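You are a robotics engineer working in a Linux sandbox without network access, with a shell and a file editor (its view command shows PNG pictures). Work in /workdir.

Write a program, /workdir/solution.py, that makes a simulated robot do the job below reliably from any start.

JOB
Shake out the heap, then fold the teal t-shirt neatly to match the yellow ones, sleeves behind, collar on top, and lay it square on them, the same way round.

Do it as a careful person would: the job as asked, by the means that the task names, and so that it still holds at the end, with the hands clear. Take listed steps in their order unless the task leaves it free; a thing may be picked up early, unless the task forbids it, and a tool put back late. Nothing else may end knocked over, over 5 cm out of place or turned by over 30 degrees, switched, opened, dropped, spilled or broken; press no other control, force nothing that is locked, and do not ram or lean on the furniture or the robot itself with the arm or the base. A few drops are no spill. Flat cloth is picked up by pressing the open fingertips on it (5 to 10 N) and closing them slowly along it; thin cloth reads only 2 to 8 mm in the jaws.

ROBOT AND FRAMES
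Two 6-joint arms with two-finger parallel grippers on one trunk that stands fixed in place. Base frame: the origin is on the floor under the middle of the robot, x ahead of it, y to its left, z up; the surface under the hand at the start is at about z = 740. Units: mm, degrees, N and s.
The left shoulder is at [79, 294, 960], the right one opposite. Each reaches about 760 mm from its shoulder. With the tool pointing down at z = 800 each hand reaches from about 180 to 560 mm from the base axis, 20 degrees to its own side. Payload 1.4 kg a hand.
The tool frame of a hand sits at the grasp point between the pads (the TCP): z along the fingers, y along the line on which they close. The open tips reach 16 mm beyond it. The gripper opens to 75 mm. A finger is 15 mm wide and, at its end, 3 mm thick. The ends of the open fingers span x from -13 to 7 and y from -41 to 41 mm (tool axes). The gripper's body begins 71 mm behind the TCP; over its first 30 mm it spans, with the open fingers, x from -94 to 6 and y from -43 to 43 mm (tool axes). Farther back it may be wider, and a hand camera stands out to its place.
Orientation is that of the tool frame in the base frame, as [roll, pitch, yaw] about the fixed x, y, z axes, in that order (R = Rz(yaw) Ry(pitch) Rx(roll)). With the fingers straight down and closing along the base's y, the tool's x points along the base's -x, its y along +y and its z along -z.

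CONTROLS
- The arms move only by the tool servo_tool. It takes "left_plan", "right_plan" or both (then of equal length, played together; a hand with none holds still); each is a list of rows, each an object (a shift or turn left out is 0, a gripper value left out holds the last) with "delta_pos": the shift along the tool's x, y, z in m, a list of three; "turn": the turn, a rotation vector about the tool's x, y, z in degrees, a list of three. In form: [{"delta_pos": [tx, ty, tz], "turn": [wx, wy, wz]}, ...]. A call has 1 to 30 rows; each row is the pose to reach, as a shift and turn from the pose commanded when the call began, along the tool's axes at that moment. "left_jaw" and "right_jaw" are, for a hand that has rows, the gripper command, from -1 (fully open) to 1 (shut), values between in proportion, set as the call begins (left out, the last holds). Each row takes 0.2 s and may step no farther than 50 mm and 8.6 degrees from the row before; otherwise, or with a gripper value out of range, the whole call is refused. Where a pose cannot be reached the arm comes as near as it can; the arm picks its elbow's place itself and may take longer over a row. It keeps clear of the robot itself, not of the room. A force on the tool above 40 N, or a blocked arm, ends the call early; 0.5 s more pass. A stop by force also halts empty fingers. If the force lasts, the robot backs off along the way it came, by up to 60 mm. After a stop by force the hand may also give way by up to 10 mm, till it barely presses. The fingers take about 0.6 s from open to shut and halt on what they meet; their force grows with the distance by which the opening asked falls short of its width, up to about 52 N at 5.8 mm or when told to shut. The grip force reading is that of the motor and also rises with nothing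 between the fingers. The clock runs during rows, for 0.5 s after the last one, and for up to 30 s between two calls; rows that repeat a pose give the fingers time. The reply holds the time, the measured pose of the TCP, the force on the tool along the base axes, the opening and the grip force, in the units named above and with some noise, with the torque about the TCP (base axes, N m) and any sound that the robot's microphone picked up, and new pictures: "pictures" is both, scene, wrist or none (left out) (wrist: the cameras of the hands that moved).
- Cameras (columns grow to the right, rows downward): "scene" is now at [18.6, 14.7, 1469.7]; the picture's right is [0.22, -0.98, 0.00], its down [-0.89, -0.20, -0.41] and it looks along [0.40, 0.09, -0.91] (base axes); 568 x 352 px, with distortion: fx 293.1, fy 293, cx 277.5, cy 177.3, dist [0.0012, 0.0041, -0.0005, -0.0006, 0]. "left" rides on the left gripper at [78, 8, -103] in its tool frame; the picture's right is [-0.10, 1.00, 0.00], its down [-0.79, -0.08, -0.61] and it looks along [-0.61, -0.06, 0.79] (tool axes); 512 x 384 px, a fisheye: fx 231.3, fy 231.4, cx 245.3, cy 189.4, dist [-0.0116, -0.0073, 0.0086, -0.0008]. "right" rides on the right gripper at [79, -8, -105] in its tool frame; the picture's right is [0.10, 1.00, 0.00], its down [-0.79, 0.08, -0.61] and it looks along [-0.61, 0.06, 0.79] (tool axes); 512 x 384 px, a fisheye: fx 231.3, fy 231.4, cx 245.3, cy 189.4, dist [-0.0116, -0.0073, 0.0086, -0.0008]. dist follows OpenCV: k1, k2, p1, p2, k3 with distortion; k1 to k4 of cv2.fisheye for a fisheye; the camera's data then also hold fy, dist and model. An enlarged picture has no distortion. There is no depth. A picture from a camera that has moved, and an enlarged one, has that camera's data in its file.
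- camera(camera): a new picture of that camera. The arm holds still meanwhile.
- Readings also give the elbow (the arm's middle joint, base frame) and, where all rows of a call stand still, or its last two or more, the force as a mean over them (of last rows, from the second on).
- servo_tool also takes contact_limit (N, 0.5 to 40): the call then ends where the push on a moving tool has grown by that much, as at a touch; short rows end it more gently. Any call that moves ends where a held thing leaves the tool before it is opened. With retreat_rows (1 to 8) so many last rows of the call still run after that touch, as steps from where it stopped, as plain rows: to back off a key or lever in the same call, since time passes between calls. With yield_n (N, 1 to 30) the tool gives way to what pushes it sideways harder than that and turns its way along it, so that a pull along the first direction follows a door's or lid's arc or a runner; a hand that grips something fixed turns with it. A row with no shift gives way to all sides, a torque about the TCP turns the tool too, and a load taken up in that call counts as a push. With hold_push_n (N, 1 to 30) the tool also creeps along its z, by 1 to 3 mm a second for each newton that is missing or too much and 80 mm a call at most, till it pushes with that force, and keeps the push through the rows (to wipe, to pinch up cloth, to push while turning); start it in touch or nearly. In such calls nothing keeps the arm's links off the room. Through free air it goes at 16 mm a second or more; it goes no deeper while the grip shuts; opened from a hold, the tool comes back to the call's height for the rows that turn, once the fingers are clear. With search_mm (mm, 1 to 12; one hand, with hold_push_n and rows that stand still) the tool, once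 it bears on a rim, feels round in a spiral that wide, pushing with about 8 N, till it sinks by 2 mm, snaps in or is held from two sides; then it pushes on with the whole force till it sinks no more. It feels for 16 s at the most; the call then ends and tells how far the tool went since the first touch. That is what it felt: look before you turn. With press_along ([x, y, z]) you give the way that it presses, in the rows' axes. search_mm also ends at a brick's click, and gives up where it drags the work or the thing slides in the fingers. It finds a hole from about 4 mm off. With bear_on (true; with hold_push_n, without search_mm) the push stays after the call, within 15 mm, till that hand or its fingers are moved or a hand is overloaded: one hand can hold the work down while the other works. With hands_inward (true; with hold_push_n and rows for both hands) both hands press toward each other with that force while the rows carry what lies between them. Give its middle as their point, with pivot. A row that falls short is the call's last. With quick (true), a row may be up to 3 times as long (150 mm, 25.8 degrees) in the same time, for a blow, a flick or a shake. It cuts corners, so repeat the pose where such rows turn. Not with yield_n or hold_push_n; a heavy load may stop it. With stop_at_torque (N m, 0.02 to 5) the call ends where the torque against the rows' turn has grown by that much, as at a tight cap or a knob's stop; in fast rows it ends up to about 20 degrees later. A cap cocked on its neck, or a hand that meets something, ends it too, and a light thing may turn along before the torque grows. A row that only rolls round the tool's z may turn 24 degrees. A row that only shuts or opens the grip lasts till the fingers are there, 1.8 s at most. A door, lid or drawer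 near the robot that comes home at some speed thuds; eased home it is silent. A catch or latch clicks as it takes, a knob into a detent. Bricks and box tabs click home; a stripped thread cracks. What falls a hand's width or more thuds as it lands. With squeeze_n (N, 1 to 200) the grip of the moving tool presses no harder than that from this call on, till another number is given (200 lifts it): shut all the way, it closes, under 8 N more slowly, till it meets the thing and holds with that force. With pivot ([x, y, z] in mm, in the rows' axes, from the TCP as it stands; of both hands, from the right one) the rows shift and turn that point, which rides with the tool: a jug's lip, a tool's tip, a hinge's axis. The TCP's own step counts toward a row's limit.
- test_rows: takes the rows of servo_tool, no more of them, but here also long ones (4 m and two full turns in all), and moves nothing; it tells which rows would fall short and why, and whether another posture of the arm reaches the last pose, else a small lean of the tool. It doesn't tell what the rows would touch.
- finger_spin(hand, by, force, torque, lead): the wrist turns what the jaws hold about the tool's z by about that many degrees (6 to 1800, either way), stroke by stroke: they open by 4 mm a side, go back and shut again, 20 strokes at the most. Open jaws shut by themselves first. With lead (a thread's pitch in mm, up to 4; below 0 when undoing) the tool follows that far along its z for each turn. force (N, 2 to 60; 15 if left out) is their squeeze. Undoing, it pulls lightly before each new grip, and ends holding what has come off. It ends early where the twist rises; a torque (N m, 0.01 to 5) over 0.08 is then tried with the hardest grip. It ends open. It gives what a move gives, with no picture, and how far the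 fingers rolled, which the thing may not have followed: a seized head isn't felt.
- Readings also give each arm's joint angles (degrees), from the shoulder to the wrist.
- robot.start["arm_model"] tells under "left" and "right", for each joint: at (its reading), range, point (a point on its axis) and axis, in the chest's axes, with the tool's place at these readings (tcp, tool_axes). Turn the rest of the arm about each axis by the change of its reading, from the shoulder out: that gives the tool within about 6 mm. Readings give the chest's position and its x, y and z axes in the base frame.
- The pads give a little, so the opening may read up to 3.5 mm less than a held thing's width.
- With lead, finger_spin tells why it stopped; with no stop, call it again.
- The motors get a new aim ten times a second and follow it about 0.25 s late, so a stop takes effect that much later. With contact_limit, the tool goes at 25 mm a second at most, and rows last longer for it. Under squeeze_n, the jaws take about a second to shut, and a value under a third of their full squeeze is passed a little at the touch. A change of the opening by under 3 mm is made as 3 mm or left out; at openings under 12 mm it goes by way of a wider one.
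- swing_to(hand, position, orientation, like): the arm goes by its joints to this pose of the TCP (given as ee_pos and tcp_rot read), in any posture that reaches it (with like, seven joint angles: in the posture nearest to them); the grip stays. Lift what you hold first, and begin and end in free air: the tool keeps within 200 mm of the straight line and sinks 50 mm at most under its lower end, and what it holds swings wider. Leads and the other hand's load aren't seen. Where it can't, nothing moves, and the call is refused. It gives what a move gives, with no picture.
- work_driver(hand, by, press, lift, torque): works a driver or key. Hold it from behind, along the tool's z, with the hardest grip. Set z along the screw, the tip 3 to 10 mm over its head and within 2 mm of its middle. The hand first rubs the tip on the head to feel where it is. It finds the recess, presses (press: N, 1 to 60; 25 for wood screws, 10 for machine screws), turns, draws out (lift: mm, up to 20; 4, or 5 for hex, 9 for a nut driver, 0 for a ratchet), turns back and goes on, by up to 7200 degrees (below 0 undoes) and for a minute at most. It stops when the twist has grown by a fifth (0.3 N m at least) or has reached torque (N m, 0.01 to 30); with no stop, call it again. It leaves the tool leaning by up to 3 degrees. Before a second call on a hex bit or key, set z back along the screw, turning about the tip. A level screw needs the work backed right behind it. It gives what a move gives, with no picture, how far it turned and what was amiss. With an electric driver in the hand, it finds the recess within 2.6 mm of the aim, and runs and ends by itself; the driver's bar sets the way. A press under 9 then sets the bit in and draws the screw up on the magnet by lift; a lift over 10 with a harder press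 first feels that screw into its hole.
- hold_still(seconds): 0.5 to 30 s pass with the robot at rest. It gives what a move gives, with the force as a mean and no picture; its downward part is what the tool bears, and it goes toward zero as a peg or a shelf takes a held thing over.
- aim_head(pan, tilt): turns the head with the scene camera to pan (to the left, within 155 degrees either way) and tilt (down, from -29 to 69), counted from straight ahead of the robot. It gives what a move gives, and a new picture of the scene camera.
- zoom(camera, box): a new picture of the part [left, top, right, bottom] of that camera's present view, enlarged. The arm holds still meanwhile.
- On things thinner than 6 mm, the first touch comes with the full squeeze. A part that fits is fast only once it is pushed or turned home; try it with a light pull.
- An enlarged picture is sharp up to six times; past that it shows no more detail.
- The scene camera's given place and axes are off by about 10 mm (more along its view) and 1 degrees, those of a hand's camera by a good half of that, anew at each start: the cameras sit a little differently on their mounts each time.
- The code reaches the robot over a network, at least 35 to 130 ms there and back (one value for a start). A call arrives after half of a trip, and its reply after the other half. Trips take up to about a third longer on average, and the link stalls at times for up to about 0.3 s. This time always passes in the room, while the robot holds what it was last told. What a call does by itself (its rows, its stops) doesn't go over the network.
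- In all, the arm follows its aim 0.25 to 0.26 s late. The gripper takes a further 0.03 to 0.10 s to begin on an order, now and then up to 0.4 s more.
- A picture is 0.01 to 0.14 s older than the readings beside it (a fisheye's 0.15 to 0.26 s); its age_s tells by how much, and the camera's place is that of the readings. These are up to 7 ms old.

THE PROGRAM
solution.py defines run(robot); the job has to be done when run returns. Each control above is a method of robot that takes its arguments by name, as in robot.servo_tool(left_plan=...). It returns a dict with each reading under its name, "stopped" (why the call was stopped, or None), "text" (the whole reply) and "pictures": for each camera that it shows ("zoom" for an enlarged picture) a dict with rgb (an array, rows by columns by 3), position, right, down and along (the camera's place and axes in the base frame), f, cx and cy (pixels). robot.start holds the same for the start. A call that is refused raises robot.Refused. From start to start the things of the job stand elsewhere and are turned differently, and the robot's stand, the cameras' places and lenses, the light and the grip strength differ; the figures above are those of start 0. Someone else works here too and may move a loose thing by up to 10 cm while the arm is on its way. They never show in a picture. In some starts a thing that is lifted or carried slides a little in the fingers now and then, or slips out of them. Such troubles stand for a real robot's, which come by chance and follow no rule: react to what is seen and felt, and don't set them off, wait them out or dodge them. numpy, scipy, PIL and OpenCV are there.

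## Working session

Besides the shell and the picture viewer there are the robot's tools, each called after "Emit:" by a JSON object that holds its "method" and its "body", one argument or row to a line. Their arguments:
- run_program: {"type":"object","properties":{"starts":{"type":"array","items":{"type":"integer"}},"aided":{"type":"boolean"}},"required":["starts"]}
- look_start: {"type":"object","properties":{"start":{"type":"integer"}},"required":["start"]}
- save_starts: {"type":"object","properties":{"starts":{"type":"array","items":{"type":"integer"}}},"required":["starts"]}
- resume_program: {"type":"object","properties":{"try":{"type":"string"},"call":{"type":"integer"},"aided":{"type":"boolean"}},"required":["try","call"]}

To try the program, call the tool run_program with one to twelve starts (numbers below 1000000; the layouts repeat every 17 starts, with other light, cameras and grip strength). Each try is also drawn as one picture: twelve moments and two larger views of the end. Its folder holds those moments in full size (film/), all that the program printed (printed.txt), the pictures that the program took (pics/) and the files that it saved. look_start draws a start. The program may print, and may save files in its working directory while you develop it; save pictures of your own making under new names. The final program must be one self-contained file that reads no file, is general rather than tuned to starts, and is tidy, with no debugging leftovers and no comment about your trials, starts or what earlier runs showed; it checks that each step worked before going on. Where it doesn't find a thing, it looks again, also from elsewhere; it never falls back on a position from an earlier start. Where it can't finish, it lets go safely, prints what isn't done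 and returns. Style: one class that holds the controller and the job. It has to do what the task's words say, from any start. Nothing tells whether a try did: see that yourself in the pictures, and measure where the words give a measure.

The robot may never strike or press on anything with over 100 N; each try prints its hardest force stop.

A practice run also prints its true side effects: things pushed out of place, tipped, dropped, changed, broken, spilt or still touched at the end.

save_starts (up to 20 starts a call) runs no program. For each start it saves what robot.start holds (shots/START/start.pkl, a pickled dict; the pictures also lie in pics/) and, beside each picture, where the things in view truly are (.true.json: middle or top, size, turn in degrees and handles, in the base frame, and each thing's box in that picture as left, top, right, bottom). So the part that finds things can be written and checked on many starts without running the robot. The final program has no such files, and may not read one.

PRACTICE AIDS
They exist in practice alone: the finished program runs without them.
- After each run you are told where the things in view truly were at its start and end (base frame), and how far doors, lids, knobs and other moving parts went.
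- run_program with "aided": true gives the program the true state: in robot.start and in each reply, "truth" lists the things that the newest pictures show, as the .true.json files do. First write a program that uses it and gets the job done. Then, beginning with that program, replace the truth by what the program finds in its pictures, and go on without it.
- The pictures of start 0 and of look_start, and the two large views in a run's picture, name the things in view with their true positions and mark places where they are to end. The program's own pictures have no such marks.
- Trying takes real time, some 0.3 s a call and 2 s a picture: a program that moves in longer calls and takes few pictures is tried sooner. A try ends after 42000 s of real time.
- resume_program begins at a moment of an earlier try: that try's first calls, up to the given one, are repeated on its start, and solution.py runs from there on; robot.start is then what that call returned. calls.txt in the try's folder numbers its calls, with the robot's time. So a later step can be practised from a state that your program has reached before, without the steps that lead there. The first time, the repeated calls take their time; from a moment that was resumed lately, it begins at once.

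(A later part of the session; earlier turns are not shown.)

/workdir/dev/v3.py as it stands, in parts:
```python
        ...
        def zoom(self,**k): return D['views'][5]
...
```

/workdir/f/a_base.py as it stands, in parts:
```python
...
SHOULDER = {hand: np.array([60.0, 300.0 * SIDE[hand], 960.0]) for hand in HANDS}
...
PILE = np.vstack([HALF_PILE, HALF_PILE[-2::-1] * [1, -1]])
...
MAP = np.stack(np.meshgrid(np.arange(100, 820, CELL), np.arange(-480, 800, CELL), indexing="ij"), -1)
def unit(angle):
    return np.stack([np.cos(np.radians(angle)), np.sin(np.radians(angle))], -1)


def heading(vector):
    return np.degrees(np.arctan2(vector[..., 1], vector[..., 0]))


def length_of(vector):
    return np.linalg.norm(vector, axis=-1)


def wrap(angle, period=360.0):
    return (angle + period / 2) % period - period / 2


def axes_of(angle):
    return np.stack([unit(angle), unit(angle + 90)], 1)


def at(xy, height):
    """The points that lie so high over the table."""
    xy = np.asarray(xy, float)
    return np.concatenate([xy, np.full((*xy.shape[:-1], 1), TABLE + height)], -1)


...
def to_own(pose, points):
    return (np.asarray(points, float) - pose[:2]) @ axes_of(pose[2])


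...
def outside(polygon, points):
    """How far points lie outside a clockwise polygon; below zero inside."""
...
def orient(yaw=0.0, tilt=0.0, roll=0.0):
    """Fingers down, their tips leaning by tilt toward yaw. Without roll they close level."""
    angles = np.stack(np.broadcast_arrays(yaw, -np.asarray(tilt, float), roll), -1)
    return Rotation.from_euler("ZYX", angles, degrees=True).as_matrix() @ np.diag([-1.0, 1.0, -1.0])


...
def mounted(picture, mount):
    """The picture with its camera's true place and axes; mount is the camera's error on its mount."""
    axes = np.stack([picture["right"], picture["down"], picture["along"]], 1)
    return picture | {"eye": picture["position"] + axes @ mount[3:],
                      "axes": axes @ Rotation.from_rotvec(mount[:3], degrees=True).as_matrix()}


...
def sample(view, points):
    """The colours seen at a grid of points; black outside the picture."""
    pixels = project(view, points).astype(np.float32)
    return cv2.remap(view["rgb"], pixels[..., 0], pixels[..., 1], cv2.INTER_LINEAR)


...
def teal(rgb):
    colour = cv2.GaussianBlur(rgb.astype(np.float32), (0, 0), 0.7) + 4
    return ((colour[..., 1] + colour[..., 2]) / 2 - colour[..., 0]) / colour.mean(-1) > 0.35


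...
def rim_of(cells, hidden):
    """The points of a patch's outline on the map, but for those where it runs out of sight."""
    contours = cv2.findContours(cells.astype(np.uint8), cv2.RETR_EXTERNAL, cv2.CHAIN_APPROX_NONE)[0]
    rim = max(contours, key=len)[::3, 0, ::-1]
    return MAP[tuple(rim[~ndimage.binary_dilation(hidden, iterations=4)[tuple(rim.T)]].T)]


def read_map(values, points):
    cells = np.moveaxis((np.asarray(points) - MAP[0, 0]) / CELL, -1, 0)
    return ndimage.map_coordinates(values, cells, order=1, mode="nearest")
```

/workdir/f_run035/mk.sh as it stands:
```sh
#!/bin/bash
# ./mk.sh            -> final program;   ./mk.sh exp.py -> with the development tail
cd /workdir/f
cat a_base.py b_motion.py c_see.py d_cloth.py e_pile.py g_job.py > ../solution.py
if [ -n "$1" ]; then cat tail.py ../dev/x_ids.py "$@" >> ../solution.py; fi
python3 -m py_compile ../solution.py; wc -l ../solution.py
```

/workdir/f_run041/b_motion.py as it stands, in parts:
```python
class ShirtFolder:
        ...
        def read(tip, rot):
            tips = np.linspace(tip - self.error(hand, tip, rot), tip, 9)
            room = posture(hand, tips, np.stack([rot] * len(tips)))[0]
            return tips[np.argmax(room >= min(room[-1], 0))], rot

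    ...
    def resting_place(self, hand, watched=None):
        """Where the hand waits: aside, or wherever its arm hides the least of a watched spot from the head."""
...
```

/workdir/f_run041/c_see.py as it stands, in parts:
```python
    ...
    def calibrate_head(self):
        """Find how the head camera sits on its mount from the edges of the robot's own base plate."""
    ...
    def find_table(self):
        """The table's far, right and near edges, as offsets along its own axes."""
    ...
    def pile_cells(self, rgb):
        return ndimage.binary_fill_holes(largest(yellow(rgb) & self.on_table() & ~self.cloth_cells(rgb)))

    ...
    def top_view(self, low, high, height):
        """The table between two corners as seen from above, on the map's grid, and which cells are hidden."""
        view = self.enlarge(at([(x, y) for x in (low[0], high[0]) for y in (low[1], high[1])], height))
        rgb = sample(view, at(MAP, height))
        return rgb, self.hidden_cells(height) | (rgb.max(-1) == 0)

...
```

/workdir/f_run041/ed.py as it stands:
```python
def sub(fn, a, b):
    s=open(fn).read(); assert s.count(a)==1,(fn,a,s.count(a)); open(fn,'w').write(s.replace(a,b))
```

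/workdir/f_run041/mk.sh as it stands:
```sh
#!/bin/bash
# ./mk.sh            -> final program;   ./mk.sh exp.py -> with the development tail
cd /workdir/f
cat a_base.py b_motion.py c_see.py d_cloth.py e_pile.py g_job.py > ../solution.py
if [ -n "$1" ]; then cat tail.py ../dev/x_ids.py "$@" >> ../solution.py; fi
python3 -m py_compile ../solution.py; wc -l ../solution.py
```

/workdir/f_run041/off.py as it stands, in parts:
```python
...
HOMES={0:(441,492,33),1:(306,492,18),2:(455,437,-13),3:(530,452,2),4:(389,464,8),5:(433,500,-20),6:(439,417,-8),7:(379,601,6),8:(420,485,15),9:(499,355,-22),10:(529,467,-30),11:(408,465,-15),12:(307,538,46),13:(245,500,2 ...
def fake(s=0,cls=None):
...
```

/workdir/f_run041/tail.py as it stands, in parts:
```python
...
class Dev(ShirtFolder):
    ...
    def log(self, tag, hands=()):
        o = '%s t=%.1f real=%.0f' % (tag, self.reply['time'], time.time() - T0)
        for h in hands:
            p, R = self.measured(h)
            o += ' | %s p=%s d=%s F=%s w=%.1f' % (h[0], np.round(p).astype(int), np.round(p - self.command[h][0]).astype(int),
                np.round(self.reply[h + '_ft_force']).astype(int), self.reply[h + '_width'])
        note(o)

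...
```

View /workdir/m1.png

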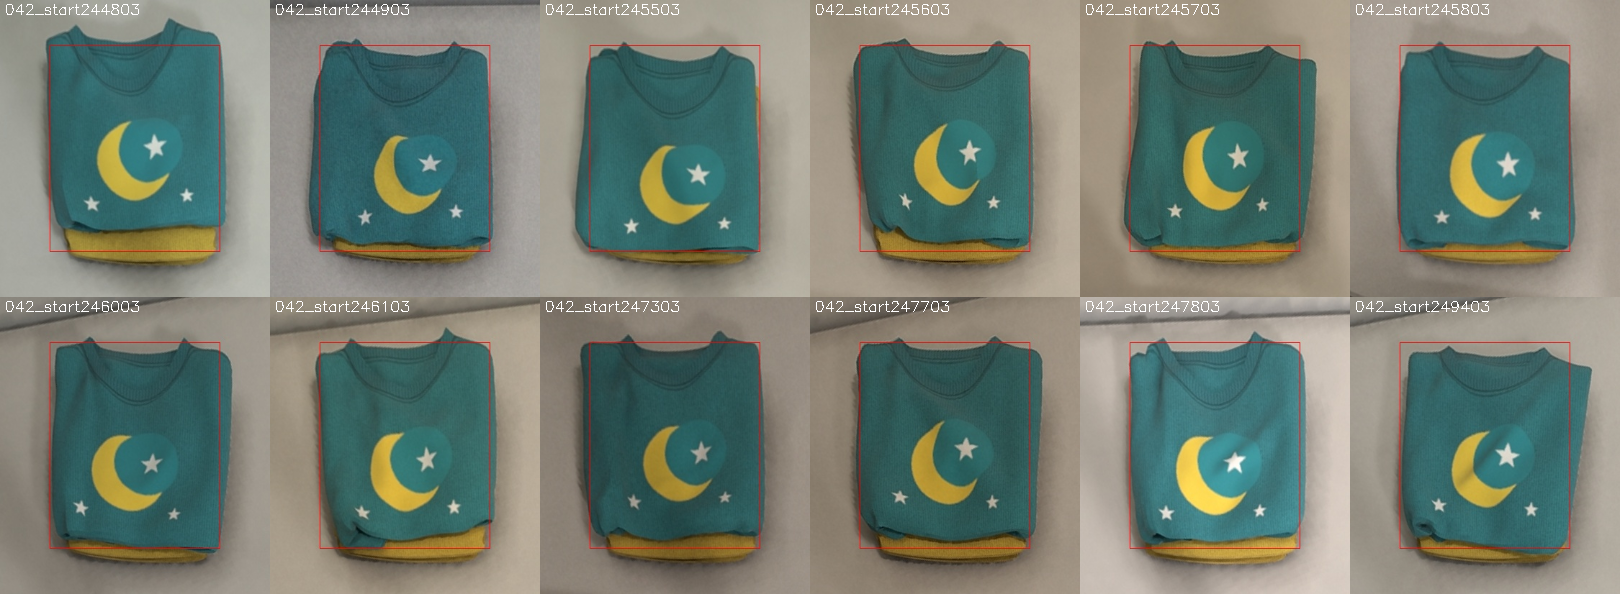

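View /workdir/runs/042_start2478/film.png

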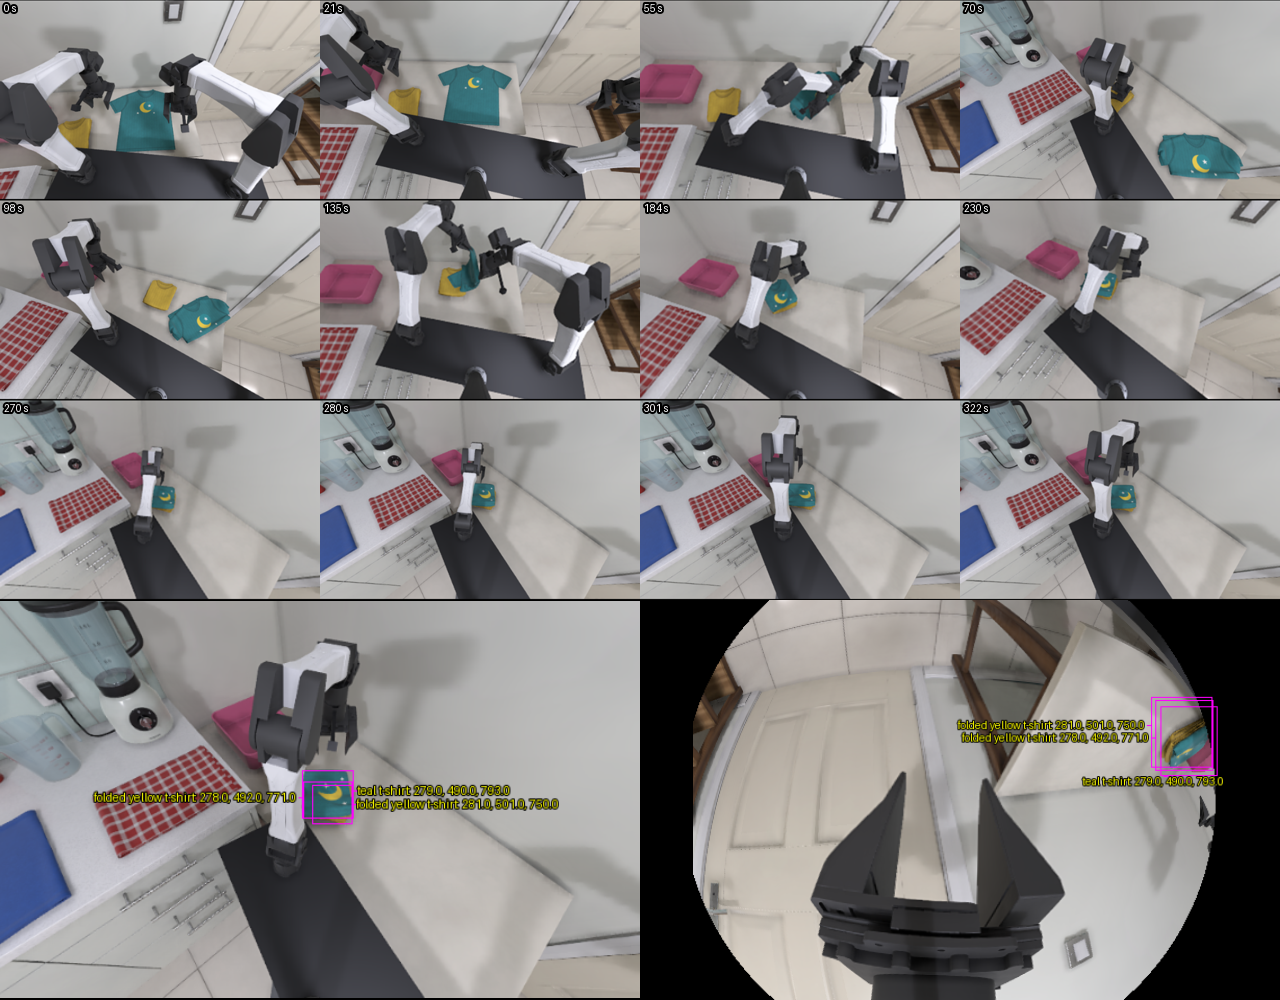

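```bash
cd /workdir; grep -v "^    " runs/042_start2478/log.txt | cut -c1-220 | sed -n '1,/JUDGE/p' | grep -v "plan\|carried"; ls runs/042_start2478/pics | head -40; cat f/off.py; grep -h "^PILE" runs/*/log.txt | wc -l
```

```text
PILE [ 226.3  490.6 -166.5] [([245.0, 500.0], 20.0), ([253.0, 514.0], 17.0)]
SEE 1 share 1.00 t=20 real=40 [(1.0, 749.0, [[181, 243], [224, -87], [579, -127], [513, 374]])]
SEE 2 share 1.01 t=22 real=45 [(1.0, 749.0, [[181, 243], [224, -87], [579, -127], [513, 374]])]
  FIT [416.5 106.    7.5   0.1  -0.1] print gaps 0.4 1.0 [] [0, 1, 1, 1, 1, 1]
OP halve {'left': array([402.9, 255.3, 740. ]), 'right': array([442.1, -41.8, 740. ])} {'left': '-82/0/0', 'right': '-72/0/0'}
  aim l [ 1.4  0.4  0.3 -0.2 -0.6  0.6] q [ 0.1 -0.1 -0.  -0.4 -0.  -0.5] shift [1.4 0.4 0.3]
  aim r [ -1.4 -13.   -2.   -2.3   1.5  -0.5] q [-0.6  0.1  0.   1.9  1.3 -0.1] shift [ -1.4 -13.   -2. ]
  held t=42.4 real=263 | l p=[402 257 742] d=[1 2 1] F=[-4  2  1] w=3.5 | r p=[447 -27 746] d=[3 2 2] F=[0 0 1] w=2.7
SEE 3 share 0.52 t=61 real=464 [(0.55, 770.0, [[347, 133], [619, -44], [589, -164], [275, 73]])]
  FIT [ 380.2 -139.2   53.6    0.7    0.8] print gaps 7.1 25.0 [228.2 218.5] [0, 35, 16, 31, 11, 9]
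PILE [ 226.2  490.6 -166.3] [([245.0, 500.0], 20.0)]
SLIDE to [445.  250.8   7. ]
PILE [378.4 282.8  11.7] [([377.0, 283.0], 12.0), ([387.0, 293.0], 10.0)]
SLIDE to [445.  250.8   7. ]
PILE [463.8 245.9   7.2] [([464.0, 246.0], 8.0), ([472.0, 253.0], 6.0)]
SEE 4 share 0.52 t=102 real=532 [(0.55, 770.0, [[347, 133], [619, -44], [589, -164], [275, 73]])]
  FIT [ 380.4 -139.3   53.8    0.8    0.5] print gaps 7.0 25.0 [228.  218.7] [0, 35, 17, 30, 11, 9]
OP lay_on_pile {'right': array([316.6, -62.9, 734. ]), 'left': array([412.6,  68.2, 741. ])} {'right': '54/35/0', 'left': '54/-10/0'}
  aim r None q [-0.6  0.1  0.   1.9  1.3 -0.1] shift [ -0.7 -11.2  -8.1]
  aim l None q [ 0.1 -0.1 -0.  -0.4 -0.  -0.5] shift [ 2.5 -0.3  0.2]
  held t=121.7 real=792 | r p=[332 -31 760] d=[15 21 15] F=[0 3 1] w=4.3 | l p=[408  66 746] d=[-3 -2  3] F=[-4  1  0] w=6.2
   glide [374 196 834] miss [-2. -1. -3.] [-0.   0.5 -0.1] F [ 0. -0.  2.]
   glide [375 196 791] miss [-1. -0.  1.] [0.  0.2 0. ] F [ 0. -1.  4.]
   glide [380 195 843] miss [ 4. -2.  6.] [-0.4 -0.8 -0.1] F [ 1. -1. -3.]
   glide [370 272 836] miss [ 3.  0. -1.] [-0.1 -0.8  0. ] F [ 7. -1. -0.]
   glide [364 272 793] miss [-3. -0.  3.] [-0.1  0.1 -0.3] F [-0.  1.  3.]
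   glide [368 273 837] miss [ 1.  1. -0.] [ 0.2 -0.4  0. ] F [ 0. -1. -3.]
SEE 5 share 0.26 t=165 real=1377 [(0.27, 815.0, [[551, 280], [572, 213], [485, 285], [478, 213]])]
JUDGE [] edges [[-104.0, 113.0], [-99.0, 94.0]] extremes [[-109.0, 127.0], [-100.0, 95.0]] pile [463.8 245.9   7.2]
000_left.json
000_left.png
000_right.json
000_right.png
000_scene.json
000_scene.png
002_left.json
002_left.png
003_right.json
003_right.png
005_scene.json
005_scene.png
006_scene.json
006_scene.png
007_scene.json
007_scene.png
008_scene.json
008_scene.png
010_scene.json
010_scene.png
011_zoom.json
011_zoom.png
013_scene.json
013_scene.png
014_zoom.json
014_zoom.png
015_scene.json
015_scene.png
016_zoom.json
016_zoom.png
017_left.json
017_left.png
017_right.json
017_right.png
017_scene.json
017_scene.png
036_scene.json
036_scene.png
037_zoom.json
037_zoom.png
import pickle,glob
exec(open('/workdir/solution.py').read())
note=lambda *a:print(*a)
ROOMS={0:(5.5,708,-266),1:(6,690,-216),2:(-14,686,-202),3:(-13,664,-192),5:(-4,680,-184),7:(4,720,-176),9:(-6,732,-298),10:(-12.5,698,-184),12:(14.5,722,-288),13:(10,686,-278),15:(-4.5,722,-244),16:(-11.5,696,-246)}
HOMES={0:(441,492,33),1:(306,492,18),2:(455,437,-13),3:(530,452,2),4:(389,464,8),5:(433,500,-20),6:(439,417,-8),7:(379,601,6),8:(420,485,15),9:(499,355,-22),10:(529,467,-30),11:(408,465,-15),12:(307,538,46),13:(245,500,20),14:(429,460,35),15:(525,418,1),16:(566,278,9)}
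def fake(s=0,cls=None):
    class Rb: start=pickle.load(open(f'/workdir/shots/0/start.pkl','rb'))
    c=(cls or ShirtFolder)(Rb())
    c.command={h:(c.resting_place(h),orient(0,15)) for h in HANDS}
    angle,far,right=ROOMS.get(s,(0,700,-200))
    c.table_axes=axes_of(angle); c.table_far=far; c.table_near=far-520; c.table_right=right
    c.pile=c.home=np.array(HOMES[s],float)
    return c
671
```

```bash
cd /workdir/f; cat ../runs/042_start2478/pics/011_zoom.json; echo; cat ../runs/042_start2478/pics/010_scene.json; echo; grep -ln "def load\|json.load" o*.py ../dev/*.py | head; head -14 ../runs/042_start2478/calls.txt | cut -c1-150
```

```text
{"position": [-8.1, 68.5, 1480.5], "right": [0.8754, -0.4834, 0.0], "down": [-0.4054, -0.7341, -0.5447], "along": [0.2633, 0.4768, -0.8386], "f": 710.6, "cx": 249.0, "cy": 174.6, "age_s": 0.043}
{"position": [-8.1, 68.5, 1480.5], "right": [0.8753, -0.4835, 0.0], "down": [-0.4055, -0.7341, -0.5447], "along": [0.2633, 0.4768, -0.8386], "f": 224.8, "cx": 277.5, "cy": 177.3, "fy": 224.8, "dist": [0.0012, 0.0041, -0.0005, -0.0006, 0], "model": "radial", "age_s": 0.023}
../dev/vis.py
1 0.8 s servo_tool
2 0.9 s camera
3 1.1 s camera
4 4.7 s servo_tool
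5 6.2 s aim_head
6 8.3 s aim_head
7 9.9 s aim_head
8 13.0 s aim_head
9 14.9 s servo_tool
10 16.2 s aim_head
11 16.3 s zoom
12 18.8 s servo_tool
13 20.5 s aim_head
14 20.7 s zoom
```

View /workdir/runs/042_start2478/pics/011_zoom.png

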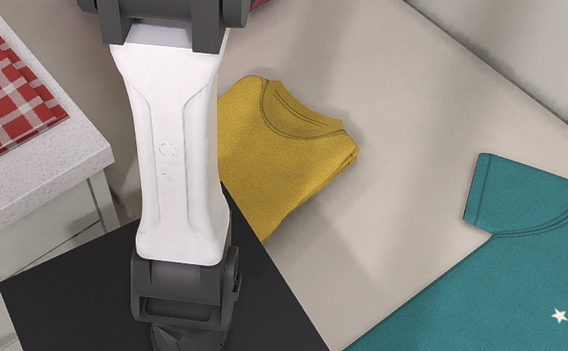

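```bash
cd /workdir/f; ./mk.sh none.py; cat > o36.py <<'E'
exec(open('off.py').read())
import json,sys,os
def load(fn):
    j=json.load(open(fn[:-3]+'json')); d={k:(np.array(v) if isinstance(v,list) else v) for k,v in j.items()}
    d['rgb']=cv2.imread(fn)[...,::-1].copy(); return d
out=[]
for d in sorted(glob.glob('../runs/0[234]*_start*')):
    z=sorted(glob.glob(d+'/pics/*zoom.png'))
    if not z or not os.path.exists(d+'/log.txt'): continue
    n=int(os.path.basename(z[0])[:3])
    if n not in (10,11) or not os.path.exists(d+'/pics/005_scene.png'): continue
    s=int(d.split('start')[1]); c=fake(s%17); c.pile=None
    pics=[load(d+'/pics/%03d_scene.png'%i) for i in (5,6,7)]
    c.robot.aim_head=lambda **k:{'pictures':{'scene':pics.pop(0)}}
    try: c.calibrate_head(); c.find_table()
    except Exception as e: print(d,e); continue
    spot=np.array(HOMES[s%17][:2],float)
    c.head=mounted(load(d+'/pics/008_scene.png'),c.mounts['scene'])
    spot=MAP[c.pile_cells(sample(c.head,at(MAP,38)))].mean(0)
    p=c.resting_place('left',spot); c.command['left']=(p,orient(heading(p-SHOULDER['left']),15))
    c.head=mounted(load(d+'/pics/%03d_scene.png'%(n-1)),c.mounts['scene'])
    c.robot.zoom=lambda **k:{'pictures':{'zoom':load(z[0])}}
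    rgb,hidden=c.top_view(spot-190,spot+190,38); cells=c.pile_cells(rgb)
    out.append((d[8:],s,cv2.imencode('.png',rgb)[1],np.packbits(cells),np.packbits(hidden|teal(rgb)),p))
pickle.dump(out,open('piles.pkl','wb')); print(len(out))
E
time python3 o36.py
```

```text
1707 ../solution.py
164
real	5m13.721s
user	5m3.760s
sys	0m11.571s
```

```bash
cd /workdir/f; cat > o37.py <<'E'
exec(open('off.py').read())
import sys
D=pickle.load(open('piles.pkl','rb'))
un=lambda b:np.unpackbits(b)[:MAP.shape[0]*MAP.shape[1]].reshape(MAP.shape[:2]).astype(bool)
rows=[]
for name,s,png,cells,hidden,p in sorted(D,key=lambda d:d[1]%17):
    if len(sys.argv)>1 and str(s%17) not in sys.argv[1].split(','): continue
    rgb=cv2.imdecode(png,1); cells=un(cells); hidden=un(hidden); H=np.array(HOMES[s%17],float)
    rim, seen = rim_of(cells, hidden), MAP[cells][::40]
    arcs = [96, 0] - np.arange(48, 78, 2.0)[:, None, None] * unit(np.linspace(-55, 55, 23))
    def misfit(pose, scale):
        beyond = np.maximum(outside(PILE, to_own(pose, seen)) - 10, 0)
        return np.r_[np.arctan(outside(PILE, to_own(pose, rim)) / scale), beyond / 20]
    def collar(pose):
        shade = np.median(read_map(np.log(rgb[..., 0] + 5.0), arcs @ axes_of(pose[2]).T + pose[:2]), axis=1)
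        return ((shade[:-6] + shade[6:]) / 2 - shade[3:-3]).max()
    fits=[]
    for start in [np.r_[seen.mean(0) + 10 * unit(a), a] for a in range(-180,180,45)]+[H]:
        pose=start
        for scale in (15.0, 4.0):
            fit = least_squares(misfit, pose, args=(scale,), max_nfev=15); pose = fit.x
        fits.append((fit.cost/(len(rim)+1)-3*collar(pose),fit.cost/(len(rim)+1),collar(pose),*(pose[:2]-H[:2]),wrap(pose[2]-H[2])))
    f=np.array(fits); t=f[-1]; f=f[:-1]
    good=(np.abs(f[:,5])<10)&(length_of(f[:,3:5])<15)
    fmt=lambda r:'%6.3f (%5.3f %5.3f) %4.0f %4.0f %4.0f'%tuple(r)
    best=lambda g:fmt(g[g[:,0].argmin()]) if len(g) else 'none'.ljust(35)
    print('%2d'%(s%17),name.ljust(16),len(rim),p.astype(int),'good',good.sum(),best(f[good]),'| bad',best(f[~good]),'| true',fmt(t))
E
time python3 o37.py 13,1,12,7
```

```text
 1 021_start1021    121 [250 570 980] good 2 -0.145 (0.131 0.092)    1   -3   -1 | bad  0.245 (0.253 0.003)  -21   -9  174 | true -0.145 (0.131 0.092)    1   -3   -1
 1 024_start2058    128 [250 570 980] good 2 -0.211 (0.096 0.102)    0   -4   -1 | bad  0.228 (0.249 0.007)  -22   -9  175 | true -0.211 (0.096 0.102)    0   -4   -1
 1 025_start2058    127 [250 570 980] good 2 -0.196 (0.102 0.099)   -0   -3   -1 | bad  0.233 (0.257 0.008)  -22   -9  175 | true -0.196 (0.102 0.099)   -0   -3   -1
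 1 031_start2211    120 [250 570 980] good 2 -0.216 (0.123 0.113)    2   -2   -2 | bad  0.231 (0.252 0.007)  -20   -8  174 | true -0.216 (0.123 0.113)    2   -2   -2
 1 034_start2245    122 [250 570 980] good 2 -0.247 (0.106 0.118)    1   -3   -2 | bad  0.221 (0.244 0.008)  -21   -9  174 | true -0.247 (0.106 0.118)    1   -3   -2
 1 035_start2313    125 [250 570 980] good 2 -0.133 (0.130 0.088)    3   -3   -1 | bad  0.242 (0.257 0.005)  -20  -10  174 | true -0.133 (0.130 0.088)    3   -3   -1
 1 042_start2449    122 [250 570 980] good 2 -0.157 (0.101 0.086)    0   -3   -2 | bad  0.214 (0.249 0.012)  -22   -9  174 | true -0.157 (0.101 0.086)    0   -3   -2
 7 021_start1027    148 [250 570 980] good 2 -0.058 (0.216 0.091)   -1   -7   -0 | bad  0.324 (0.337 0.004)  -24  -12  174 | true -0.058 (0.216 0.091)   -1   -7   -0
 7 022_start2047    143 [250 570 980] good 2 -0.055 (0.250 0.102)    1   -5   -0 | bad  0.315 (0.333 0.006)  -22  -12  173 | true -0.055 (0.250 0.102)    1   -5   -0
 7 023_start1027    147 [250 570 980] good 2 -0.046 (0.217 0.088)   -1   -7   -0 | bad  0.326 (0.346 0.007)  -25   -7  179 | true -0.046 (0.217 0.088)   -1   -7   -0
 7 023_start2047    142 [250 570 980] good 2 -0.120 (0.251 0.124)    1   -5   -0 | bad  0.308 (0.326 0.006)  -22  -12  173 | true -0.120 (0.251 0.124)    1   -5   -0
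 7 024_start2064    138 [250 570 980] good 3  0.003 (0.310 0.103)    3   -5    0 | bad  0.350 (0.374 0.008)  -21  -10  172 | true  0.003 (0.310 0.103)    3   -5    0
 7 026_start2081    136 [250 570 980] good 3  0.058 (0.262 0.068)   -1   -8   -0 | bad  0.329 (0.336 0.002)  -23  -12  173 | true  0.058 (0.262 0.068)   -1   -8   -0
 7 029_start2115    136 [250 570 980] good 3  0.180 (0.303 0.041)    1   -9   -1 | bad  0.326 (0.353 0.009)  -22  -12  172 | true  0.180 (0.303 0.041)    1   -9   -1
 7 031_start2217    143 [250 570 980] good 2 -0.101 (0.212 0.104)   -2   -7   -1 | bad  0.327 (0.339 0.004)  -24  -11  174 | true -0.101 (0.212 0.104)   -2   -7   -1
 7 035_start2319    139 [250 570 980] good 3  0.032 (0.219 0.063)   -1   -7   -1 | bad  0.326 (0.358 0.011)  -25   -5  180 | true  0.032 (0.219 0.063)   -1   -7   -1
12 021_start1032    95 [250 570 980] good 3 -0.308 (0.178 0.162)   -2   -0    0 | bad  0.209 (0.234 0.008)  -20  -17  175 | true -0.308 (0.178 0.162)   -2   -0    0
12 022_start2052    90 [250 570 980] good 3 -0.325 (0.171 0.165)   -4   -1    0 | bad  0.197 (0.216 0.006)  -21  -18  176 | true -0.325 (0.171 0.165)   -4   -1    0
12 024_start2069    92 [250 570 980] good 3 -0.301 (0.184 0.161)   -1   -0    0 | bad  0.215 (0.229 0.005)  -19  -17  176 | true -0.301 (0.184 0.161)   -1   -0    0
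12 025_start1032    94 [250 570 980] good 3 -0.296 (0.173 0.156)   -2   -0    0 | bad  0.204 (0.224 0.007)  -19  -17  175 | true -0.296 (0.173 0.156)   -2   -0    0
12 025_start2052    90 [250 570 980] good 2 -0.278 (0.175 0.151)   -3   -1    0 | bad  0.201 (0.216 0.005)  -21  -17  175 | true -0.278 (0.175 0.151)   -3   -1    0
12 026_start2086    92 [250 570 980] good 3 -0.238 (0.169 0.136)   -3   -0    0 | bad  0.199 (0.217 0.006)  -20  -17  175 | true -0.238 (0.169 0.136)   -3   -0    0
12 026_start2103    89 [250 570 980] good 3 -0.342 (0.178 0.173)   -2    0    0 | bad  0.209 (0.219 0.003)  -20  -17  176 | true -0.342 (0.178 0.173)   -2    0    0
12 028_start3072    93 [250 570 980] good 3 -0.201 (0.169 0.124)   -3   -0    0 | bad  0.208 (0.221 0.004)  -20  -16  175 | true -0.201 (0.169 0.124)   -3   -0    0
12 028_start3089    94 [250 570 980] good 3 -0.411 (0.155 0.189)   -3   -1    0 | bad  0.202 (0.221 0.006)  -20  -17  176 | true -0.411 (0.155 0.189)   -3   -1    0
12 028_start3106    95 [250 570 980] good 3 -0.369 (0.186 0.185)   -0   -0    0 | bad  0.211 (0.242 0.011)  -18  -17  175 | true -0.369 (0.186 0.185)   -0   -0    0
12 028_start3123    93 [250 570 980] good 3 -0.335 (0.162 0.166)   -3   -1    0 | bad  0.209 (0.230 0.007)  -20  -17  176 | true -0.335 (0.162 0.166)   -3   -1    0
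12 028_start3140    94 [250 570 980] good 3 -0.355 (0.169 0.175)   -3   -1    0 | bad  0.211 (0.230 0.006)  -20  -17  176 | true -0.355 (0.169 0.175)   -3   -1    0
12 028_start3157    89 [250 570 980] good 3 -0.346 (0.169 0.172)   -2    0    0 | bad  0.197 (0.214 0.006)  -19  -16  176 | true -0.346 (0.169 0.172)   -2    0    0
12 028_start3174    91 [250 570 980] good 3 -0.237 (0.195 0.144)   -0    1    0 | bad  0.214 (0.231 0.006)  -18  -16  175 | true -0.237 (0.195 0.144)   -0    1    0
12 028_start3191    93 [250 570 980] good 3 -0.277 (0.165 0.147)   -4   -1    0 | bad  0.192 (0.221 0.010)  -21  -17  176 | true -0.277 (0.165 0.147)   -4   -1    0
12 028_start3225    94 [250 570 980] good 3 -0.329 (0.167 0.165)   -3   -2    0 | bad  0.202 (0.228 0.009)  -20  -18  176 | true -0.329 (0.167 0.165)   -3   -2    0
12 028_start3242    96 [250 570 980] good 3 -0.391 (0.164 0.185)   -3   -1    0 | bad  0.213 (0.238 0.008)  -21  -18  176 | true -0.391 (0.164 0.185)   -3   -1    0
12 028_start3259    92 [250 570 980] good 2 -0.236 (0.197 0.144)   -1   -0    0 | bad  0.204 (0.232 0.009)  -18  -17  176 | true -0.236 (0.197 0.144)   -1   -0    0
12 031_start2222    90 [250 570 980] good 3 -0.206 (0.204 0.137)    1    1    0 | bad  0.200 (0.242 0.014)  -17  -16  175 | true -0.206 (0.204 0.137)    1    1    0
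12 032_start2239    93 [250 570 980] good 3 -0.352 (0.193 0.182)   -0    0    0 | bad  0.216 (0.244 0.009)  -18  -17  175 | true -0.352 (0.193 0.182)   -0    0    0
12 034_start2256    93 [250 570 980] good 3 -0.291 (0.160 0.150)   -3   -1    0 | bad  0.195 (0.219 0.008)  -20  -17  176 | true -0.291 (0.160 0.150)   -3   -1    0
12 034_start2273    96 [250 570 980] good 3 -0.344 (0.193 0.179)   -0    1    0 | bad  0.213 (0.245 0.011)  -18  -16  176 | true -0.344 (0.193 0.179)   -0    1    0
12 034_start2290    95 [250 570 980] good 3 -0.218 (0.173 0.130)   -1   -0    0 | bad  0.193 (0.228 0.012)  -18  -17  176 | true -0.218 (0.173 0.130)   -1   -0    0
12 034_start2307    92 [250 570 980] good 2 -0.364 (0.178 0.181)   -2    0    0 | bad  0.192 (0.227 0.012)  -20  -17  175 | true -0.364 (0.178 0.181)   -2    0    0
12 035_start2324    94 [250 570 980] good 3 -0.259 (0.195 0.152)   -0    0    0 | bad  0.215 (0.240 0.008)  -18  -17  176 | true -0.259 (0.195 0.152)   -0    0    0
12 035_start2341    92 [250 570 980] good 3 -0.243 (0.172 0.138)   -2    1    0 | bad  0.206 (0.223 0.006)  -19  -16  176 | true -0.243 (0.172 0.138)   -2    1    0
12 035_start2358    89 [250 570 980] good 3 -0.350 (0.175 0.175)   -3   -0    0 | bad  0.192 (0.213 0.007)  -20  -17  175 | true -0.350 (0.175 0.175)   -3   -0    0
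12 041_start2239    93 [250 570 980] good 3 -0.282 (0.188 0.157)   -1    0    0 | bad  0.216 (0.241 0.009)  -18  -16  176 | true -0.282 (0.188 0.157)   -1    0    0
12 041_start2324    93 [250 570 980] good 3 -0.205 (0.190 0.132)   -0    0    0 | bad  0.221 (0.238 0.006)  -18  -17  175 | true -0.205 (0.190 0.132)   -0    0    0
12 041_start2392    90 [250 570 980] good 3 -0.352 (0.160 0.171)   -3   -0    0 | bad  0.192 (0.211 0.006)  -20  -17  176 | true -0.352 (0.160 0.171)   -3   -0    0
12 041_start2409    90 [250 570 980] good 3 -0.302 (0.177 0.160)   -3   -0    0 | bad  0.191 (0.226 0.012)  -20  -17  176 | true -0.302 (0.177 0.160)   -3   -0    0
12 042_start2477    91 [250 570 980] good 3 -0.331 (0.184 0.172)   -1    0    0 | bad  0.208 (0.232 0.008)  -19  -17  175 | true -0.331 (0.184 0.172)   -1    0    0
12 042_start2494    91 [250 570 980] good 3 -0.332 (0.188 0.174)   -1   -0    0 | bad  0.190 (0.225 0.012)  -19  -17  176 | true -0.332 (0.188 0.174)   -1   -0    0
13 020_start13      89 [250 570 980] good 2 -0.166 (0.105 0.090)    1   -3   -1 | bad  0.273 (0.307 0.011)  -20  -10  174 | true -0.166 (0.105 0.090)    1   -3   -1
13 022_start2053    79 [250 570 980] good 2 -0.166 (0.084 0.084)    3   -2   -1 | bad -0.039 (0.242 0.094)  -19   -9  174 | true -0.166 (0.084 0.084)    3   -2   -1
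13 023_start2053    79 [250 570 980] good 2 -0.198 (0.082 0.093)    3   -1   -1 | bad -0.009 (0.239 0.083)  -19   -9  174 | true -0.198 (0.082 0.093)    3   -1   -1
13 024_start2070    77 [250 570 980] good 2 -0.193 (0.077 0.090)    2   -2   -1 | bad  0.003 (0.226 0.074)  -21   -9  174 | true -0.193 (0.077 0.090)    2   -2   -1
13 025_start2053    79 [250 570 980] good 2 -0.189 (0.087 0.092)    3   -2   -1 | bad -0.041 (0.244 0.095)  -19   -9  174 | true -0.189 (0.087 0.092)    3   -2   -1
13 025_start2070    77 [250 570 980] good 2 -0.180 (0.086 0.089)    2   -2   -1 | bad  0.017 (0.230 0.071)  -21   -9  174 | true -0.180 (0.086 0.089)    2   -2   -1
13 026_start2087    76 [250 570 980] good 2 -0.170 (0.064 0.078)    2   -1   -1 | bad  0.013 (0.208 0.065)  -20   -9  174 | true -0.170 (0.064 0.078)    2   -1   -1
13 029_start2121    88 [250 570 980] good 2 -0.242 (0.107 0.116)    1   -3   -1 | bad  0.274 (0.307 0.011)  -20  -10  174 | true -0.242 (0.107 0.116)    1   -3   -1
13 031_start2223    75 [250 570 980] good 2 -0.204 (0.080 0.095)    1   -2   -1 | bad -0.002 (0.218 0.073)  -21   -9  173 | true -0.204 (0.080 0.095)    1   -2   -1
13 032_start2223    75 [250 570 980] good 2 -0.167 (0.079 0.082)    1   -2   -1 | bad  0.047 (0.213 0.055)  -20   -9  174 | true -0.167 (0.079 0.082)    1   -2   -1
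13 032_start2240    86 [250 570 980] good 2 -0.237 (0.088 0.108)    3   -1   -1 | bad  0.253 (0.282 0.010)  -19   -8  174 | true -0.237 (0.088 0.108)    3   -1   -1
13 041_start2393    88 [250 570 980] good 2 -0.265 (0.112 0.126)    4   -1   -1 | bad  0.276 (0.325 0.017)    5   -1  -94 | true -0.265 (0.112 0.126)    4   -1   -1
13 042_start2461    78 [250 570 980] good 2 -0.166 (0.085 0.084)    2   -2   -1 | bad  0.062 (0.237 0.058)  -20   -9  174 | true -0.166 (0.085 0.084)    2   -2   -1
13 042_start2478    86 [250 570 980] good 2 -0.138 (0.109 0.082)    3   -2   -1 | bad -0.403 (0.285 0.229)  -19   -9  174 | true -0.138 (0.109 0.082)    3   -2   -1
real	0m40.763s
user	0m38.990s
sys	0m1.904s
```

```bash
cd /workdir/f; cat > p23.py <<'E'
from ed import sub
sub('e_pile.py', '''unit(np.linspace(-55, 55, 23))

''', '''unit(np.linspace(-55, 55, 23))
        red = np.where(ndimage.binary_erosion(cells, iterations=3), rgb[..., 0], np.median(rgb[cells, 0]))

''')
sub('e_pile.py', 'read_map(np.log(rgb[..., 0] + 5.0), arcs', 'read_map(np.log(red + 5), arcs')
sub('o37.py', '''    def misfit(pose, scale):''', '''    red = np.where(ndimage.binary_erosion(cells, iterations=3), rgb[..., 0], np.median(rgb[cells, 0]))
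    def misfit(pose, scale):''')
sub('o37.py', 'read_map(np.log(rgb[..., 0] + 5.0), arcs', 'read_map(np.log(red + 5), arcs')
sub('o37.py', "    print('%2d'", "    rows.append((s%17,f[~good,0].min()-f[good,0].min() if good.any() else -9,f[~good,2].max(),t[2]))\n    if rows[-1][1]<0.22: print('%2d'")
E
python3 p23.py; cat >> o37.py <<'E'
r=np.array(rows)
for l in range(17):
    g=r[r[:,0]==l]
    if len(g): print(l,len(g),'min margin %.2f max false collar %.3f min true collar %.3f'%(g[:,1].min(),g[:,2].max(),g[:,3].min()))
E
./mk.sh none.py; python3 o37.py; cp skew.npy skew_old.npy; python3 o33.py 042; grep -h "JUDGE\|^LAID" ../runs/042_*/log.txt | cut -c1-170
```

```text
1708 ../solution.py
 7 029_start2115    136 [250 570 980] good 3  0.180 (0.303 0.041)    1   -9   -1 | bad  0.326 (0.353 0.009)  -22  -12  172 | true  0.180 (0.303 0.041)    1   -9   -1
0 12 min margin 0.41 max false collar 0.023 min true collar 0.111
1 7 min margin 0.37 max false collar 0.020 min true collar 0.086
2 6 min margin 0.25 max false collar 0.031 min true collar 0.050
3 9 min margin 0.28 max false collar 0.023 min true collar 0.053
4 5 min margin 0.40 max false collar 0.017 min true collar 0.077
5 6 min margin 0.27 max false collar 0.025 min true collar 0.080
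6 5 min margin 0.34 max false collar 0.025 min true collar 0.062
7 9 min margin 0.15 max false collar 0.022 min true collar 0.041
8 8 min margin 0.32 max false collar 0.020 min true collar 0.067
9 9 min margin 0.37 max false collar 0.022 min true collar 0.078
10 9 min margin 0.33 max false collar 0.026 min true collar 0.092
11 5 min margin 0.35 max false collar 0.029 min true collar 0.079
12 33 min margin 0.40 max false collar 0.020 min true collar 0.124
13 14 min margin 0.31 max false collar 0.033 min true collar 0.078
14 7 min margin 0.37 max false collar 0.018 min true collar 0.102
15 6 min margin 0.31 max false collar 0.013 min true collar 0.055
16 14 min margin 0.37 max false collar 0.017 min true collar 0.098
lay start skew nearL nearR farL farR | eR xyz | eL xyz | crR crL | zR zL | wR wL | px yaw short | Ln Lf Rn Rf
    0  2448     6   -85   -83   133   131     3    -7   -10    -1     2    -0   218   221     9     4  3.9  6.5  451    5    0   90   97  -99  -97
    1  2449     4  -100  -106   120   110     1     4     7    -4    -1    -0   214   225     6     4  4.4  5.1  455    5    0  106  101  -96  -91
    7  2455     2  -110  -114   112   101     1     3     7     4    -2     2   218   226     4     4  6.5  7.2  451    7    1  110   99  -92  -87
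    8  2456     0   -86  -107   116   109    -1    -9   -21     5    -3     4   217   216     4     4  3.9  5.3  446    8    0   84  100  -96  -92
    8  2473     2   -97   -98   114   115     0    -9   -18     5    -1     3   219   215     6     3  3.6  6.4  444    7    0   96  101  -97  -95
    9  2457     4  -105  -102   118   103     2    -1    -2    -4     6   -12   214   209     5     2  4.9  6.1  434    5    0  100   83 -100 -109
   10  2458     2  -108  -109   107   102     3    -1     1     1    -3    -2   226   217     7     3  4.4  5.3  434    8    0   97   93  -98  -92
   12  2460    -3  -101  -116   112   107     3    -9   -18    -1     2     0   214   216     7     5  5.1  5.6  464    4    0   91   88  -96 -105
   12  2477  -179   -94   -99   114   111     3    -8   -20    -2     1    -2   209   217     4     4  4.9  6.3  463    3    1   93   95  -99 -105
   12  2494    -1   -98  -118   103    97     4    -9   -17    -1     1     1   212   215     8     5  4.1  5.4  462    3    0   90   86  -95 -116
   13  2461     4  -101   -87   107   116     4    -9   -12     1    -1    -1   233   219     8     4  3.6  6.0  461    3    0   80   97  -97  -97
   13  2478     1  -107   -99   113   114     4    -9   -11     2     1     1   228   219     9     4  4.3  6.2  464    7    0   87   93  -98  -98
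JUDGE ["the t-shirt is off the pile's edges"] edges [[-87.0, 132.0], [-99.0, 97.0]] extremes [[-92.0, 145.0], [-100.0, 100.0]] pile [450.7 258.2   4.9]
LAID centre [14 -1 11] top 35.0 neck [124  11   6] corners [114  33] [105 -37] [55 40] [ 21 -38] open 0.28
JUDGE [] edges [[-106.0, 111.0], [-95.0, 104.0]] extremes [[-108.0, 123.0], [-97.0, 108.0]] pile [455.3 258.4   5. ]
LAID centre [-9  1 11] top 34.0 neck [105  -2   5] corners [96 42] [67 -4] [ 7 53] [-12 -17] open 0.29
JUDGE [] edges [[-113.0, 107.0], [-93.0, 106.0]] extremes [[-116.0, 119.0], [-94.0, 112.0]] pile [451.  241.3   7.1]
LAID centre [-13   9  10] top 31.0 neck [99  2  9] corners [98 40] [81 -1] [ 1 56] [-21 -10] open 0.29
JUDGE [] edges [[-101.0, 111.0], [-96.0, 97.0]] extremes [[-108.0, 120.0], [-97.0, 101.0]] pile [445.6 253.6   7.7]
LAID centre [ 0 -1 12] top 39.0 neck [114  -7  -1] corners [109  46] [62 -7] [13 50] [ 37 -22] open 0.29
JUDGE [] edges [[-106.0, 108.0], [-108.0, 93.0]] extremes [[-108.0, 120.0], [-111.0, 102.0]] pile [434.4 276.8   4.7]
LAID centre [-6 -6 11] top 35.0 neck [113  -3   1] corners [73  2] [ 77 -52] [36 20] [-16 -33] open 0.3
JUDGE [] edges [[-108.0, 107.0], [-96.0, 97.0]] extremes [[-110.0, 120.0], [-99.0, 99.0]] pile [434.1 253.5   8.3]
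LAID centre [-10   1  11] top 30.0 neck [104  -5   9] corners [88 14] [ 65 -23] [ 3 51] [  4 -29] open 0.29
JUDGE [] edges [[-111.0, 111.0], [-104.0, 92.0]] extremes [[-118.0, 121.0], [-107.0, 93.0]] pile [463.9 266.3   3.7]
LAID centre [-7 -8 10] top 28.0 neck [111  -2   1] corners [94 20] [ 75 -43] [30 23] [ 19 -52] open 0.3
JUDGE [] edges [[-103.0, 115.0], [-99.0, 93.0]] extremes [[-113.0, 129.0], [-100.0, 100.0]] pile [460.8 245.6   3. ]
LAID centre [ 0 -3 11] top 37.0 neck [111   4   9] corners [94 20] [102 -43] [18 34] [ 18 -38] open 0.28
JUDGE [] edges [[-98.0, 116.0], [-97.0, 102.0]] extremes [[-103.0, 126.0], [-99.0, 105.0]] pile [444.5 257.1   7.1]
LAID centre [ 2  4 12] top 43.0 neck [118   4  -5] corners [88 41] [ 81 -24] [23 46] [ 20 -10] open 0.3
JUDGE [] edges [[-101.0, 112.0], [-104.0, 97.0]] extremes [[-104.0, 118.0], [-106.0, 100.0]] pile [463.  266.5   2.7]
LAID centre [ 2 -3 10] top 37.0 neck [117  -1   0] corners [88 58] [ 96 -44] [40 30] [ 22 -28] open 0.3
JUDGE [] edges [[-104.0, 113.0], [-99.0, 94.0]] extremes [[-109.0, 127.0], [-100.0, 95.0]] pile [463.8 245.9   7.2]
LAID centre [-3 -1 11] top 33.0 neck [107   7   8] corners [91 22] [102 -48] [26 36] [  9 -35] open 0.27
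JUDGE [] edges [[-111.0, 103.0], [-108.0, 91.0]] extremes [[-120.0, 108.0], [-118.0, 92.0]] pile [462.  257.7   3.4]
LAID centre [-7 -6 11] top 37.0 neck [108 -10   1] corners [90 14] [ 69 -35] [43 25] [  8 -45] open 0.29
```

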